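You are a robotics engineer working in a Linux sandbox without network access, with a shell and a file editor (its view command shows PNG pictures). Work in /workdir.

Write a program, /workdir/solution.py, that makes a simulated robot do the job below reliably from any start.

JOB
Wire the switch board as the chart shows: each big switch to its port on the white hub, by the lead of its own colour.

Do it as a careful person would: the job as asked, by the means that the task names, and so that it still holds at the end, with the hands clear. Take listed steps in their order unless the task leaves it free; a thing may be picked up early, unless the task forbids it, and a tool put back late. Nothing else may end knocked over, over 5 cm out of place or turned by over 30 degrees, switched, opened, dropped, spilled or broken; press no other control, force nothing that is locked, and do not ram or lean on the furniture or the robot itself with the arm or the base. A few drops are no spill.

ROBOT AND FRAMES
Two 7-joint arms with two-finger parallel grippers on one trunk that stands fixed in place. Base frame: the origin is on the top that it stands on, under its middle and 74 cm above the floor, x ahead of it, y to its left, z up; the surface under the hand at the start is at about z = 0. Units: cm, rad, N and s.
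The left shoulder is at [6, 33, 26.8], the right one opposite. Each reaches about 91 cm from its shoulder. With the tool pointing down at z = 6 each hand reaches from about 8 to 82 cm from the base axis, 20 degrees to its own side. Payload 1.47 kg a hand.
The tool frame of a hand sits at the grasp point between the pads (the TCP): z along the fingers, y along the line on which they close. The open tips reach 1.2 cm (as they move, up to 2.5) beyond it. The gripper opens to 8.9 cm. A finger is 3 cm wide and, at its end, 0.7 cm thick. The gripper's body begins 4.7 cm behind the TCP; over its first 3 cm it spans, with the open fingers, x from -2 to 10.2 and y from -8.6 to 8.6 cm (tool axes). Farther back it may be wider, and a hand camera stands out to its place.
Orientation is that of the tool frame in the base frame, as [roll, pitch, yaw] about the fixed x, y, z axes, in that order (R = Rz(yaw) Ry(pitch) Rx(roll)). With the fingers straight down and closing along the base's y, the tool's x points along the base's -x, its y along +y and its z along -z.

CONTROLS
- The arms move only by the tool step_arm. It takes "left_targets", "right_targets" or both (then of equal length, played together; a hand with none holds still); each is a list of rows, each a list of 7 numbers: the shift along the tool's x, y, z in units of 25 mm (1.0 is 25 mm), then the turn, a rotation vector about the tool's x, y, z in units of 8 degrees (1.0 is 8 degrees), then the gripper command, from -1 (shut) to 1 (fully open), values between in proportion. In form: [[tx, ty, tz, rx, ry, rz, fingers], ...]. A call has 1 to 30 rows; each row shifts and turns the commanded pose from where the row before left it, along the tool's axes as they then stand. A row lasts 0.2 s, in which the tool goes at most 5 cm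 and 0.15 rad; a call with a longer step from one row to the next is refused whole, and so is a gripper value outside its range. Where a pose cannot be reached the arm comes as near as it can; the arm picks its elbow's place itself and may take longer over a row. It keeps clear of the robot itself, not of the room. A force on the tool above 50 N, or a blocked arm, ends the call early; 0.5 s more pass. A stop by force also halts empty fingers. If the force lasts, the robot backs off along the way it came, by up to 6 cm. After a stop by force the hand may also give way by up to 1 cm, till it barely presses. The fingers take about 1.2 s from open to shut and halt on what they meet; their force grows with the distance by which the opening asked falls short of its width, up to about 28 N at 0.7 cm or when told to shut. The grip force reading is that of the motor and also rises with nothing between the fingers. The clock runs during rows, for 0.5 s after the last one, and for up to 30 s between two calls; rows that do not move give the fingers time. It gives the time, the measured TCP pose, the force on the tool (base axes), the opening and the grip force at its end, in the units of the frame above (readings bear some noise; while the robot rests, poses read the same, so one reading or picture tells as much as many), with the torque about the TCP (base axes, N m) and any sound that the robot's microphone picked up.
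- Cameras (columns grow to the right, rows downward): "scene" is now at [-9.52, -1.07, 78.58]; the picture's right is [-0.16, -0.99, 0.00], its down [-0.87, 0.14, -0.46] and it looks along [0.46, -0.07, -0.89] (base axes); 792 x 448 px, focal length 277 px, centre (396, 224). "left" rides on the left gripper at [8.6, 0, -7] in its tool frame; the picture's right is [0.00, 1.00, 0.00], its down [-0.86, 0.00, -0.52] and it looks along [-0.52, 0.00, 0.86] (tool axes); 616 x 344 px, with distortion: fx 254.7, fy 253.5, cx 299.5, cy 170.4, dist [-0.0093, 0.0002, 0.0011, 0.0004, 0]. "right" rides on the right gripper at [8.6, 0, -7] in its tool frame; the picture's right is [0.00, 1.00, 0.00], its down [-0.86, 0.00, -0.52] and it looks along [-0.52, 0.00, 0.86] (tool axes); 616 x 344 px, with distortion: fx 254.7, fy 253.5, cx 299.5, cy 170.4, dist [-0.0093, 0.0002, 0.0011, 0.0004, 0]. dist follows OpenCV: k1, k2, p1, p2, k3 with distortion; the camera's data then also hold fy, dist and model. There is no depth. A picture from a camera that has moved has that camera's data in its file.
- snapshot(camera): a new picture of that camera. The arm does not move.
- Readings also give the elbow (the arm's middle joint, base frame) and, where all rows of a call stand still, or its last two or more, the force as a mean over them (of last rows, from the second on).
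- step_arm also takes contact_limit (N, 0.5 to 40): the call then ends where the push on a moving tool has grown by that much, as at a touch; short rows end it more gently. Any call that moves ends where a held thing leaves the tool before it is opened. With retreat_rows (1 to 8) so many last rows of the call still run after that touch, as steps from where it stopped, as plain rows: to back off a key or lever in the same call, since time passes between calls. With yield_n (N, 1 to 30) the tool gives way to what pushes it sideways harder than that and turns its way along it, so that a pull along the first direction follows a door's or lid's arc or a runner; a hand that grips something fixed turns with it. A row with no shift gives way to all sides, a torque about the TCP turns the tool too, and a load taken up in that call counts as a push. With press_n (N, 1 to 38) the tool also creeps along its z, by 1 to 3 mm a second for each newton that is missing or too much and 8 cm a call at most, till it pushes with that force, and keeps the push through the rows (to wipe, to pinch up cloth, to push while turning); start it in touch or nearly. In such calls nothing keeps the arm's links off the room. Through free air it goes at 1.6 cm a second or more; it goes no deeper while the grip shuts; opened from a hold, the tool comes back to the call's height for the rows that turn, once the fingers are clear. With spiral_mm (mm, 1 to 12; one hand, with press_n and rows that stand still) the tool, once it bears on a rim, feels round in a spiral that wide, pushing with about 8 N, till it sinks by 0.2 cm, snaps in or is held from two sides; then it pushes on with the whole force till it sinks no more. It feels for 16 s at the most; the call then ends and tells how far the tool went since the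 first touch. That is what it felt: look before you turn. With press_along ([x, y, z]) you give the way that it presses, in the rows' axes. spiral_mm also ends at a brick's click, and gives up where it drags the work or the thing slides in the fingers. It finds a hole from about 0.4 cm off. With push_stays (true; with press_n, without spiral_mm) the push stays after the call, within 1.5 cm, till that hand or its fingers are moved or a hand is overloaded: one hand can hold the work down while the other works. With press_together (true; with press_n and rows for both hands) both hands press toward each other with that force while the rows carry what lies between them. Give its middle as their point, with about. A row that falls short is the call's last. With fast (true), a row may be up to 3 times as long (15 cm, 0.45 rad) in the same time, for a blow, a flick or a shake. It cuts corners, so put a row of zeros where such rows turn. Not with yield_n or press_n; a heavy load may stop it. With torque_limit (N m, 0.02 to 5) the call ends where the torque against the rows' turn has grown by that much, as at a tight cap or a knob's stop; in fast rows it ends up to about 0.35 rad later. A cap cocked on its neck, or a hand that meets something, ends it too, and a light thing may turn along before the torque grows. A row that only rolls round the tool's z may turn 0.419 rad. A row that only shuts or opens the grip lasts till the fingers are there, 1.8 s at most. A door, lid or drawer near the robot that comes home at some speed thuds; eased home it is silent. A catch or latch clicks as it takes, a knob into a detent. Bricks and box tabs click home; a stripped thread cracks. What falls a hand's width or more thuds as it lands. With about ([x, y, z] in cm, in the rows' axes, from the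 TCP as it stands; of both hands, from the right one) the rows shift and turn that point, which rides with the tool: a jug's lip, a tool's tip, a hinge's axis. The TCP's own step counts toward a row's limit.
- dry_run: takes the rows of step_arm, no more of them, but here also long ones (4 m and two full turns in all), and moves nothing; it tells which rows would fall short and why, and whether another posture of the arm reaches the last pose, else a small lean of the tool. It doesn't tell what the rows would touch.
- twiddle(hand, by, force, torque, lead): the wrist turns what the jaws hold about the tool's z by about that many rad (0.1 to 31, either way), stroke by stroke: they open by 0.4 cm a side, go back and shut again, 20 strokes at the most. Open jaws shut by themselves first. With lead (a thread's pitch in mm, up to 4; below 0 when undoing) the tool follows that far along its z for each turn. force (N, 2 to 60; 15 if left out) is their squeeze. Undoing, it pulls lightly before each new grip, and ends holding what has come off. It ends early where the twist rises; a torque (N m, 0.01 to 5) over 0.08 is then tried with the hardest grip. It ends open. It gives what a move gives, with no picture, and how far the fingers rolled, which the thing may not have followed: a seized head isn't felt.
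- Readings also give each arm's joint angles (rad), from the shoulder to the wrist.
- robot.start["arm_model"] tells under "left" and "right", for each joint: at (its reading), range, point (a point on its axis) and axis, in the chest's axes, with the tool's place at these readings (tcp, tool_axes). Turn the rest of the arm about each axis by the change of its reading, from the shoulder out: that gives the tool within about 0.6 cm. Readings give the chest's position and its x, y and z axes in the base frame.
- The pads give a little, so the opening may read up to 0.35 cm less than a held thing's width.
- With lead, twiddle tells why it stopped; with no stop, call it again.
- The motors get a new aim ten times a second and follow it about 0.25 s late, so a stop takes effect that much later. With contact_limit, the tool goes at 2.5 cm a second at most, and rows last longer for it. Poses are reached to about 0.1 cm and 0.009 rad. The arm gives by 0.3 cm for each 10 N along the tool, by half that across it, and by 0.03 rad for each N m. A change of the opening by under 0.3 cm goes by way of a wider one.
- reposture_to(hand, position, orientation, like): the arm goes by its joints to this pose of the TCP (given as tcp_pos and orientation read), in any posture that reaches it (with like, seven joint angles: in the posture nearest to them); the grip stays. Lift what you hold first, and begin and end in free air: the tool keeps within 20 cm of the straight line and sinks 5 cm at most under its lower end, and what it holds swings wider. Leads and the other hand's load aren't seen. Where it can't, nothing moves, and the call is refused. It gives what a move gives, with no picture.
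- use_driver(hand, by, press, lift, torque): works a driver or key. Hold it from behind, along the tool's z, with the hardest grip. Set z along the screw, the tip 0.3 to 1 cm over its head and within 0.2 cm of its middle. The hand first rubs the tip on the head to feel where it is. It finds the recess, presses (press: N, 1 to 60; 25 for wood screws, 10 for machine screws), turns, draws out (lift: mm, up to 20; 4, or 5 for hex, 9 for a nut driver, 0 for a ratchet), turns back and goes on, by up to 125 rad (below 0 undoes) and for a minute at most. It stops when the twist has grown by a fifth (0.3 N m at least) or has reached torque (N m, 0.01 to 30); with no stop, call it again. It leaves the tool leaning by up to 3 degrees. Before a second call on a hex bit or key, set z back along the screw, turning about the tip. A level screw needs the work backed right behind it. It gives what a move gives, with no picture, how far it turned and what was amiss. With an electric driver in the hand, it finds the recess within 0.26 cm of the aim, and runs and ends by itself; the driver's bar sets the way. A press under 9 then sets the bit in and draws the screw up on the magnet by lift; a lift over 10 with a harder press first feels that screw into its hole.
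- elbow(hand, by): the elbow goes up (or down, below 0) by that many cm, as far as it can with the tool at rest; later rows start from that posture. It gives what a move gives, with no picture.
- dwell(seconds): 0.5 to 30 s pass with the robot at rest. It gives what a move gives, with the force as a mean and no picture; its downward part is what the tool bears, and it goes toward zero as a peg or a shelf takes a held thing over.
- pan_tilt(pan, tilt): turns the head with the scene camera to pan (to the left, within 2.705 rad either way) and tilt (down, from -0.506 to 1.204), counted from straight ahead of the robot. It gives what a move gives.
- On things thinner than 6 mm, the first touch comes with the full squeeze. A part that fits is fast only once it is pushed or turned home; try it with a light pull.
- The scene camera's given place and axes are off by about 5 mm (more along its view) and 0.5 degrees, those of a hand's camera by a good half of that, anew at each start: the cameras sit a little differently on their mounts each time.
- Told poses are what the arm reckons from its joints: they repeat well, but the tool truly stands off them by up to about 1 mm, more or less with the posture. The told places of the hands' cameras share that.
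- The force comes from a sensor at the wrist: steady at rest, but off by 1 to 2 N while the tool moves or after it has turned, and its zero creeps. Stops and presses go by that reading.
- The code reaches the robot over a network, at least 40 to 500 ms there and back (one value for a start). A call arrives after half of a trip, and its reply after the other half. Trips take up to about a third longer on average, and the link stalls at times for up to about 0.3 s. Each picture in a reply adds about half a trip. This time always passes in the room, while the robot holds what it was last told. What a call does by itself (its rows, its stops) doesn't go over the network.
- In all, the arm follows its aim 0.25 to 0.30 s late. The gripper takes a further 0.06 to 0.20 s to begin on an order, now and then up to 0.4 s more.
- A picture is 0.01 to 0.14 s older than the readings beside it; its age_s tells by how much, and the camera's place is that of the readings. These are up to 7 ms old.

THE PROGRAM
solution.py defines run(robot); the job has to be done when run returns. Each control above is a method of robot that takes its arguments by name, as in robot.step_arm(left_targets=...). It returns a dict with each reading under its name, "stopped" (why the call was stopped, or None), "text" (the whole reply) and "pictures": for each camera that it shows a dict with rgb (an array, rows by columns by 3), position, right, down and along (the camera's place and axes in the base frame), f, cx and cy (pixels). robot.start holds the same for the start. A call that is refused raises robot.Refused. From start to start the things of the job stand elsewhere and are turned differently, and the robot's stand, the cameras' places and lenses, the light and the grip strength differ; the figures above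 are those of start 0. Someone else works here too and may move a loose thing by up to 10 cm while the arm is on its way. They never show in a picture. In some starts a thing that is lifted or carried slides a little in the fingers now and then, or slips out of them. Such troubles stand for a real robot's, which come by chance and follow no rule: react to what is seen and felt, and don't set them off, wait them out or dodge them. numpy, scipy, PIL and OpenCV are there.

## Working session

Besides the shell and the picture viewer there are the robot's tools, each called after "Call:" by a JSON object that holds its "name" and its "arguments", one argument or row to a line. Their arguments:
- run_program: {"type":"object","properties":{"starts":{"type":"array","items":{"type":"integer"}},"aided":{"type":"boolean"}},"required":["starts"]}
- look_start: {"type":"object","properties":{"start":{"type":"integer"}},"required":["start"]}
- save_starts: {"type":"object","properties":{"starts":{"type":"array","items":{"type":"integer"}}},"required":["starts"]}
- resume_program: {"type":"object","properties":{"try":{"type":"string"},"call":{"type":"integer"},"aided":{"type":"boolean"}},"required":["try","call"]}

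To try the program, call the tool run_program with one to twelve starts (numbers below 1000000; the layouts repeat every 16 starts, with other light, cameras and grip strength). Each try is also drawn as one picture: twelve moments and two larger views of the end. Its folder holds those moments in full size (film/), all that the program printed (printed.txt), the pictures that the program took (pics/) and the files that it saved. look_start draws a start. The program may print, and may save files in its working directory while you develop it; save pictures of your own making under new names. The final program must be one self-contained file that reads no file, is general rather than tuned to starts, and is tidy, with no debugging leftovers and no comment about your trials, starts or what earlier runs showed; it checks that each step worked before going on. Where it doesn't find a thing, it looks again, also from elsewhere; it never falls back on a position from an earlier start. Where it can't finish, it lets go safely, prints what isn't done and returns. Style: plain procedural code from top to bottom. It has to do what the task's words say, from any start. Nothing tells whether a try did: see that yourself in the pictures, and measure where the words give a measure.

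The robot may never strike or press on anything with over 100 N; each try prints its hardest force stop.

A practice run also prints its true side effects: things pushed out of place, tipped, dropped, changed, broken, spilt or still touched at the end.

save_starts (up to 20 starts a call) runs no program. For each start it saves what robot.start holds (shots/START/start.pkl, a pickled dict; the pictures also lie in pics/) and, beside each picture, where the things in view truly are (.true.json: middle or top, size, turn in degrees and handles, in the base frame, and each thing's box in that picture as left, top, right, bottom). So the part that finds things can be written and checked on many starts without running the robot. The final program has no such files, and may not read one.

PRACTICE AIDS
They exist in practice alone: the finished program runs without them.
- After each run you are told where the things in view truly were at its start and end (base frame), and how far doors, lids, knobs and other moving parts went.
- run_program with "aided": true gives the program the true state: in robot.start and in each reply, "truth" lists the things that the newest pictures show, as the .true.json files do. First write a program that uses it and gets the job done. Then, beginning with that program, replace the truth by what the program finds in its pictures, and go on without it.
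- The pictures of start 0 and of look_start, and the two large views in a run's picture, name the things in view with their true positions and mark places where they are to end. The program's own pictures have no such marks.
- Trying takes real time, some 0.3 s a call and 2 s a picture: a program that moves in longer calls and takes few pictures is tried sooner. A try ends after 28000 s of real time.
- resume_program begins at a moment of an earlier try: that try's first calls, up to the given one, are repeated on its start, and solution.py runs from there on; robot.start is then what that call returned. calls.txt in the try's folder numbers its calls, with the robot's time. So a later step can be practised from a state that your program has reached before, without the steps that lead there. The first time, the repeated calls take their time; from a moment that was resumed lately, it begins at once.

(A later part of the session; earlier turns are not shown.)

```bash
cd /workdir; sed -n 831,1241p solution.py
```

```text
            and all(plug_outline(view, other, project(view, plug[None, :3]))[0] > 1 for other in seated)]


def seated_plug(job, name):
    return np.r_[job["sockets"][name] - (PIN_TIP - PIN_LENGTH) * heading(job["yaw"]), job["yaw"], 0, 0]


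def rate_lead(job, colour, plugs):
    """The cost of working on a lead now, which of its loose plugs to take, and the socket for that plug.

    A begun lead is finished first; then come those before the hub, where all cords will cross.
    The plug with the shorter way goes first, unless it would pass its own lead's other end."""
    names = open_sockets(job, colour)
    cost = 60 * len(names) + 30 * (len(names) - len(plugs)) + 2 * job["setbacks"][colour] ** 2
    cost += np.mean([abs(plug[1] - job["sockets"][len(COLOURS) // 2][1]) for plug in plugs])
    plugs = sorted(plugs, key=lambda plug: -plug[1])
    if len(plugs) < len(names):
        names.sort(key=lambda name: abs(job["sockets"][name][1] - plugs[0][1]))
    ways = [abs(job["sockets"][name][1] - plug[1]) for name, plug in zip(names, plugs)]
    first = int(np.argmin(ways))
    if len(plugs) == 2 and (job["sockets"][names[first]][1] - plugs[1 - first][1]) * (1 - 2 * first) < 3:
        first = 1 - first
    first = (first + job["setbacks"][colour] // 2) % len(plugs)
    return cost, colour, plugs[first], names[first]


def choose_plug(job):
    """Looks over the table. Gives the colour, the pose and the socket of the plug to take next, or None."""
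    go_home(job)
    choices, unseen = [], {colour for colour in COLOURS if open_sockets(job, colour)}
    for lookout in np.roll(LOOKOUTS, -(sum(job["setbacks"].values()) // 2), axis=0):
        view = look_at_board(job, *lookout)
        if not caps_in_place(view, job["sockets"], job["yaw"]):
            follow_board(job)
        points = grid(by_board(job, 0, 0, BODY[2]), leftward(job["yaw"]), heading(job["yaw"]), (-45, 45), (-42, 0), 0.1)
        for colour in sorted(unseen):
            count = len(open_sockets(job, colour))
            plugs = loose_plugs(job, view, colour, points)[:count]
            if plugs:
                choices.append(rate_lead(job, colour, plugs))
                job["last_seen"][colour] = max(plugs, key=lambda plug: np.linalg.norm(plug - choices[-1][2]))
            if len(plugs) == count:
                unseen.remove(colour)
        if not unseen:
            break
    return min(choices, key=lambda choice: choice[0])[1:] if choices else None


def hand_yaw(plug):
    """The hand's yaw over a plug: the plug's own, or the opposite where the wrist can't turn so far."""
    outward = plug[:3] - SHOULDER
    yaw = wrap(plug[3])
    if yaw > np.arctan2(outward[1], outward[0]) + 0.1:
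        return yaw - np.pi
    return yaw + np.pi if yaw < -2.9 else yaw


def inspect_plug(job, colour, plug):
    """Looks at a plug from close by. Gives its pose and the clutter around it, or None."""
    views = look_around(job, plug[:3] * LEVEL + TRAVEL_Z * UP, hand_yaw(plug))
    near = grid(plug[:3], leftward(0), heading(0), (-4, 4), (-4, 4), 0.1)
    for view in views[::-1]:
        found = loose_plugs(job, view, colour, near)
        if not found:
            continue
        flat = min(found, key=lambda other: np.linalg.norm(other[:3] - plug[:3]))
        raised = [np.r_[point_at_height(view, project(view, flat[:3]), height), flat[3:]]
                  for height in np.arange(BODY[2], 4, 0.5)]
        start = max(raised, key=lambda other: sum(plug_score(each, colour, other) for each in views))
        fitted = fit_plug(views, colour, start, FREE)
        if fitted[2] + 0.5 * abs(fitted[4]) < BODY[2] + 0.15:
            fitted = fit_plug(views, colour, np.r_[fitted[:2], BODY[2], fitted[3], 0, 0], FLAT)
        if np.median([plug_score(each, colour, fitted) for each in views]) > 0.65:
            return fitted, find_clutter(views, colour, fitted)
    return None


def grip_pose(plug, along, clearance):
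    """The hand's pose with the fingers around a point of a plug's axis and their tips off the table."""
    point = plug[:3] + along * plug_axes(plug)[:, 0]
    axes = reaching(point, turn(-np.clip(plug[4], 0, 0.3) * leftward(plug[3])) @ tool_axes(hand_yaw(plug)))
    lowest = (FINGER_CORNERS @ axes[2]).min()
    depth = max(FINGER_TIP - 0.45, (clearance - point[2] - lowest) / -axes[2, 2])
    return point - depth * axes[:, 2], axes


def cramped(job, pose):
    """How far the hand in a pose would reach into the board or a plug that sits in it, or fold the arm up."""
    corners = pose[0] + HAND_CORNERS @ pose[1].T
    overlaps = [0, FOLDED - 2.5 - wrist_span(*pose)]
    overlaps += list(np.minimum(past_face(job, corners) + 1.0, BOARD_TOP + 0.6 - corners[:, 2]))
    for name in job["seated"]:
        spine = job["sockets"][name] - np.arange(5)[:, None] * heading(job["yaw"])
        overlaps += list(([2.4, 3.6, 4.0] - abs((spine - pose[0]) @ pose[1])).min(axis=1))
    return max(overlaps)


def plan_grip(job, plug, clutter, setbacks):
    """Where along a plug the fingers have room, its body if they can, and the hand's pose there; or None.

    Cords in the way are expected to yield, but less so near the board and after each setback."""
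    points, solid = clutter
    stubborn = setbacks % 3 + 2 * (past_face(job, points) > -7)
    weights = np.maximum(solid, (points[:, 2] > 3 * CORD_RADIUS) * stubborn / 8)
    grips = []
    for along in (-0.6, -1.1, 0.5, 1.5, -2.0, -3.0, -4.0):
        pose = grip_pose(plug, along, OFF_TABLE)
        beside = (abs((points - pose[0]) @ pose[1]) < FINGER_CORNERS[0] + 0.15).all(axis=1)
        if beside.any() and along > SLEEVE_END:
            pose = grip_pose(plug, along, OFF_CORD)
        grips.append((weights @ beside + 300 * cramped(job, pose) + 10 * abs(along + 0.6), along, pose))
    cost, along, pose = min(grips, key=lambda grip: grip[0])
    return (along, pose) if cost < (50, 50, 20, 150, 150, 0)[setbacks % 6] else None


def open_sides(job, plug, pose, clutter, setbacks):
    """Level shifts that bring a plug, gripped with a pose, out from under all cords: the shortest
    one, and one that takes it to a new place."""
    points, solid = clutter
    shifts = grid(np.zeros(3), heading(plug[3]), leftward(plug[3]), (-6, 6), (-6, 6), 0.5).reshape(-1, 3)
    rear = min((pose[0] - plug[:3]) @ heading(plug[3]) - 2, SLEEVE_END - 1)

    def in_the_way(things, share):
        x, y, _ = np.moveaxis((things - plug[:3] - share * shifts[:, None]) @ turn(plug[3] * UP), 2, 0)
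        return np.sqrt(np.maximum(np.sum((x > rear) & (x < PIN_TIP + 0.4) & (abs(y) < 2), axis=1) - 4, 0))

    lengths = np.linalg.norm(shifts, axis=1)
    cost = lengths + in_the_way(points[points[:, 2] > plug[2] + 0.35], 1) + 0.5 * in_the_way(points[solid], 0.5)
    cost += 0.4 * shifts @ heading(job["yaw"] + 2.1 * (setbacks // 2))
    cost += [20 * cramped(job, (pose[0] + shift, pose[1])) for shift in shifts]
    unchanged = 3 * np.maximum(3.5 - lengths, 0) + 2 * out_of_the_open(job, plug[:3] + shifts)
    return shifts[np.argmin(cost)], shifts[np.argmin(cost + unchanged)]


# ---------------------------------------------------------------- handling a plug
# A hold is the middle and the direction of the gripped plug, both in the tool frame.

def take(job, pose, brush=()):
    """Shuts the fingers at a pose; False if they can't get there or find nothing. On the way they
    may brush through some places, which pushes cords off a plug.

    They close softly at first, and no further if they feel a cord between a pad and the plug."""
    job["gap"] = 0.3 if brush else AJAR
    travel(job, (brush[0], pose[1]) if brush else pose)
    steady_arm(job)
    if brush:
        if not all(ease(job, (place, pose[1])) for place in brush):
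            return False
        set_gap(job, AJAR)
    if ease(job, pose):
        settle(job, pose, FINGER_TIP * UP)
    place, axes = read_pose(job["now"])
    if np.linalg.norm(place - pose[0]) > 0.35 or np.linalg.norm(axes - pose[1]) > 0.1:
        return False
    excess = set_gap(job, SNUG) - 2 * BODY[1]
    return not 0.1 < excess < 0.35 and set_gap(job, SHUT) > 0.1


def drag(job, *shifts):
    """Takes what the fingers hold just off the table and through some shifts; False if it is caught fast."""
    nudge(job, 0.3 * UP)
    place, axes = read_pose(job["now"])
    if strain(job) < GENTLE and np.any(shifts):
        ease(job, *[(place + shift, axes) for shift in shifts])
    return strain(job) < GENTLE


def let_go(job):
    """Opens the fingers and lifts them clear. They leave toward the board, which slackens a cord
    that has looped round them; if one still holds them back, they give way to it and wriggle."""
    set_gap(job, AJAR)
    for twist in (0, -0.5, 0.5, 0):
        place, axes = read_pose(job["now"])
        clear = place - 1.5 * axes[:, 2], turn(twist * UP) @ axes
        inward = np.clip(-past_face(job, place) - 4, 0, 10) * heading(job["yaw"])
        high = above(clear)[0]
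        if move(job, clear, (high + inward / 2, clear[1]), (high * LEVEL + inward + 14 * UP, clear[1]),
                step=0.5, contact_limit=3.5) and strain(job) < 2.5:
            return
        force = np.array(job["now"]["right_wrist_force"])
        nudge(job, 3 * force * LEVEL / max(strain(job), 1), step=0.35, contact_limit=3)


def plan_pull(job, colour, plug, place):
    """A level shift of a cord, gripped at a place, that draws its plug into the open without
    tugging at the lead's other end; and how poor that shift is."""
    shifts = grid(np.zeros(3), heading(0), leftward(0), (-14, 14), (-14, 14), 1.0).reshape(-1, 3)
    length = np.linalg.norm(place - plug[:3])
    spans = np.linalg.norm(place + shifts - plug[:3], axis=1)
    drawn = np.maximum(spans - length, 0)
    ends = plug[:3] + (place + shifts - plug[:3]) * (drawn / spans)[:, None]
    cost = 1.5 * abs(drawn - 8) + 0.2 * np.linalg.norm(shifts, axis=1)
    cost += out_of_the_open(job, ends) + out_of_the_open(job, place + shifts)
    for name in job["seated"]:
        if job["wiring"][name] == colour:
            rest = place - seated_plug(job, name)[:3]
            longest = max(np.linalg.norm(rest), LEAD_LENGTH - 1.1 * length)
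            cost += 5 * np.maximum(np.linalg.norm(rest + shifts, axis=1) - longest, 0)
    return shifts[np.argmin(cost)], cost.min()


def pull_cord(job, colour, plug):
    """Draws a plug that is hidden or hemmed in out by a free stretch of its cord."""
    behind = plug[:3] * LEVEL - (13 + past_face(job, plug[:3]) / 2) * heading(job["yaw"])
    views = look_around(job, behind + 14 * UP, job["yaw"])
    wanted, caution = ((8, 25), (13, 25), (6, 10))[job["pulls"] % 3]
    job["pulls"] += 1
    grips = []
    for stretch, way, crowd in find_cord(views, colour, plug[:3]):
        pose = grip_pose(stretch, 0, 0.1)
        pull, cost = plan_pull(job, colour, plug, stretch[:3])
        grips.append((cost + abs(way - wanted) + caution * crowd + 100 * cramped(job, pose), pose, pull))
    if grips:
        _, pose, pull = min(grips, key=lambda grip: grip[0])
        if take(job, pose):
            drag(job, 3.5 * UP, pull + 3.5 * UP, pull + UP)


def check_hold(job, view, colour, hold):
    """The hold as a view shows it; None if the plug has left the fingers or has slid too far in them."""
    view = add_colours(dict(view), job["table"], blur=1.5)
    place, axes = view["tool"]
    along = axes @ hold[1]
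    angles = Rotation.from_matrix(np.c_[along, axes[:, 1], np.cross(along, axes[:, 1])]).as_euler("ZYX")
    plug = np.r_[place + axes @ hold[0], angles * [1, -1, 1]]
    fitted = fit_plug([view], colour, plug, (1, 1, 0, 0, 0, 0))
    pixels, own, _ = window(view, colour, fitted[:3])
    shown = np.mean(own[plug_outline(view, fitted, pixels, [BODY_CORNERS]) < 0] > 0.2)
    slide = (fitted[:3] - plug[:3]) @ along
    if shown < 0.4 or view["gap"] < 2 * BODY[1] - 0.15 or not -0.55 < slide < 0.9:
        return None
    return hold[0] + slide * (abs(slide) > 0.25) * hold[1], hold[1]


def push(job, remaining, force):
    """Pushes the held plug the remaining way into its socket, up to a force, and eases off again.

    The hand springs back from a stop and may draw the plug out a little, so it presses once more."""
    ahead = heading(job["yaw"])

    def resistance():
        return -np.dot(job["now"]["right_wrist_force"], ahead)

    nudge(job, (remaining + 0.7) * ahead, step=0.12, contact_limit=force)
    for _ in range(4):
        if resistance() < FIRM:
            nudge(job, GIVE * (FIRM + 3 - resistance()) * ahead, step=0.2)
    nudge(job, -GIVE * resistance() * ahead, step=0.2)


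def push_home(job, socket, tip):
    """Pushes the held plug, whose tip is at a point of the tool frame, into a socket until it snaps.

    A pin that misses feels for the hole. One that binds is let loose to line up with the hole, as
    a harder push would shove the board."""
    ahead = heading(job["yaw"])

    def depth():
        place, axes = read_pose(job["now"])
        return (place + axes @ tip - socket) @ ahead

    job["heard"] = ""
    nudge(job, (PIN_LENGTH - depth()) * ahead, step=0.2, contact_limit=7)
    if depth() < 0.4:
        pose = read_pose(job["now"])
        move(job, pose, pose, press_n=9, spiral_mm=6, press_along=(ahead @ pose[1]).tolist())
    if depth() < 0.4:
        return False
    remaining = PIN_LENGTH - depth()
    for force in (14, 15, 17):
        push(job, remaining, force)
        if "snap" in job["heard"]:
            return True
        set_gap(job, job["now"]["right_finger_gap"] + 0.5)
        nudge(job, -0.15 * ahead)
        if set_gap(job, SHUT) < BODY[1]:
            break
    return False


def insert(job, name, hold):
    """Carries the held plug to its socket and plugs it in; False if it is not in."""
    colour, socket, ahead = job["wiring"][name], job["sockets"][name], heading(job["yaw"])
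    tip = hold[0] + PIN_TIP * hold[1]
    upright = tool_axes(job["yaw"] - np.pi * (hold[1][0] > 0))
    axes = reaching(socket - 2 * ahead, turn(-np.arcsin(hold[1][2]) * leftward(job["yaw"])) @ upright, ahead)
    before = socket - 1.5 * ahead - axes @ tip, axes
    lifted = above(read_pose(job["now"]))
    if not (carry(job, (lifted[0], reaching(lifted[0], upright))) and carry(job, before)
            and caps_in_place(look(job), job["sockets"], job["yaw"])):
        return False
    steady_arm(job)
    if not move(job, before, contact_limit=5):
        return False
    view = look(job)
    hold = check_hold(job, view, colour, hold)
    if hold is None:
        return False
    tip = hold[0] + PIN_TIP * hold[1]
    pixel = find_socket(view, socket, job["yaw"], name, 0.4, narrow=True) if hold[1][0] < 0 else None
    if pixel is not None:
        ray = rays(view, pixel)
        error = view["at"] + ray * ((socket - view["at"]) @ ahead) / (ray @ ahead) - socket
        socket = socket + error * [1, 1, 0.5]
    before = socket - 0.6 * ahead - axes @ tip, axes
    if move(job, before, step=0.5, contact_limit=6) and settle(job, before, tip) and push_home(job, socket, tip):
        return True
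    move(job, (before[0] - ahead, axes), step=0.4)
    job["missed"] = True
    return False


def plug_in(job, colour, plug, name):
    """One try at a plug: it is plugged in if it can be taken by its body, else brought into the open."""
    setbacks = job["setbacks"][colour]
    seen = inspect_plug(job, colour, plug)
    grip = seen and plan_grip(job, *seen, setbacks)
    if grip is None:
        if seen or setbacks:
            pull_cord(job, colour, plug)
        return False
    (plug, clutter), (along, pose) = seen, grip
    aside, away = open_sides(job, plug, pose, clutter, setbacks)
    over = grip_pose(plug, along, OFF_TABLE)[0] + 2 * BODY[2] * UP
    if not take(job, pose, (over + aside, over) if aside.any() and setbacks % 2 == 0 else ()):
        return False
    place, axes = read_pose(job["now"])
    width = job["now"]["right_finger_gap"] / (2 * BODY[1])
    on_edge = abs(width - np.sqrt(2)) < 0.07
    if on_edge:
        plug[2] = max(plug[2], width * BODY[2])
    direction = plug_axes(plug)[:, 0] @ pose[1] * [1, 0, 1]
    hold = (plug[:3] - place) @ axes * [1, 0, 1], direction / np.linalg.norm(direction)
    usable = -BODY[0] < along < 0 and -0.12 < direction[2] < 0.35 and (on_edge or width < (1.08, 1.4)[setbacks > 3])
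    hold = check_hold(job, look(job), colour, hold) if usable else None
    if hold is None:
        drag(job, aside, away)
        return False
    if not drag(job, aside):
        return False
    if insert(job, name, hold):
        return True
    carry(job, (place + away, axes))
    ease(job, (place + away + 0.3 * UP, axes))
    return False


def check_socket(job, name):
    """Whether a socket's plug is seen to sit home in it. One that stands out, or never snapped, is pushed in."""
    home, ahead, pushed = seated_plug(job, name), heading(job["yaw"]), name in job["seated"]
    for force, tolerance in ((14, 0.15), (15, 0.15), (17, 0.2), (17, 0.3)):
        view = look_from(job, home[:3] + 5 * ahead + 8 * UP, job["yaw"])
        plug = find_seated_plug(view, job["wiring"][name], home)
        if plug is None:
            break
        remaining = (home[:3] - plug[:3]) @ ahead
        if pushed and remaining < tolerance:
            return True
        if take(job, grip_pose(plug, -0.9, 0)):
            push(job, remaining, force)
            pushed = True
        let_go(job)
    return False


# ---------------------------------------------------------------- the job

def wire_board(job):
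    """Works through the plugs until a look at all the sockets shows that each has its own."""
    for _ in range(ATTEMPTS):
        choice = choose_plug(job)
        if choice is None:
            believed = job["seated"]
            names = sorted(job["wiring"], key=lambda name: -job["sockets"][name][1])
            job["seated"] = {name for name in names if check_socket(job, name)}
            missing = open_sockets(job, *COLOURS)
            if not missing:
                return
            colour = job["wiring"][missing[0]]
            if missing[0] not in believed:
                pull_cord(job, colour, job["last_seen"].get(colour, seated_plug(job, missing[0])))
                let_go(job)
            continue
        colour, plug, name = choice
        job["missed"] = False
        if plug_in(job, colour, plug, name):
            job["seated"].add(name)
            job["setbacks"][colour] = 0
        else:
            job["setbacks"][colour] += 1
        let_go(job)
        if job["missed"]:
            follow_board(job)


def run(robot):
    job = {"robot": robot, "now": robot.start, "gap": WIDE, "heard": "", "table": None, "mount": np.zeros(6),
           "seated": set(), "last_seen": {}, "pulls": 0, "setbacks": dict.fromkeys(COLOURS, 0)}
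    raise_left_hand(job)
    if not find_board(job):
        print("Not done: the switch board was not found.")
        return
    job["wiring"] = read_wiring(job)
    if job["wiring"] is None:
        print("Not done: the chart or the hub's labels could not be read.")
        return
    job["gap"] = AJAR
    wire_board(job)
    go_home(job)
    for name in open_sockets(job, *COLOURS):
        print(f"Not done: the {job['wiring'][name]} lead is not in", "its switch." if name in COLOURS else "the hub.")
```

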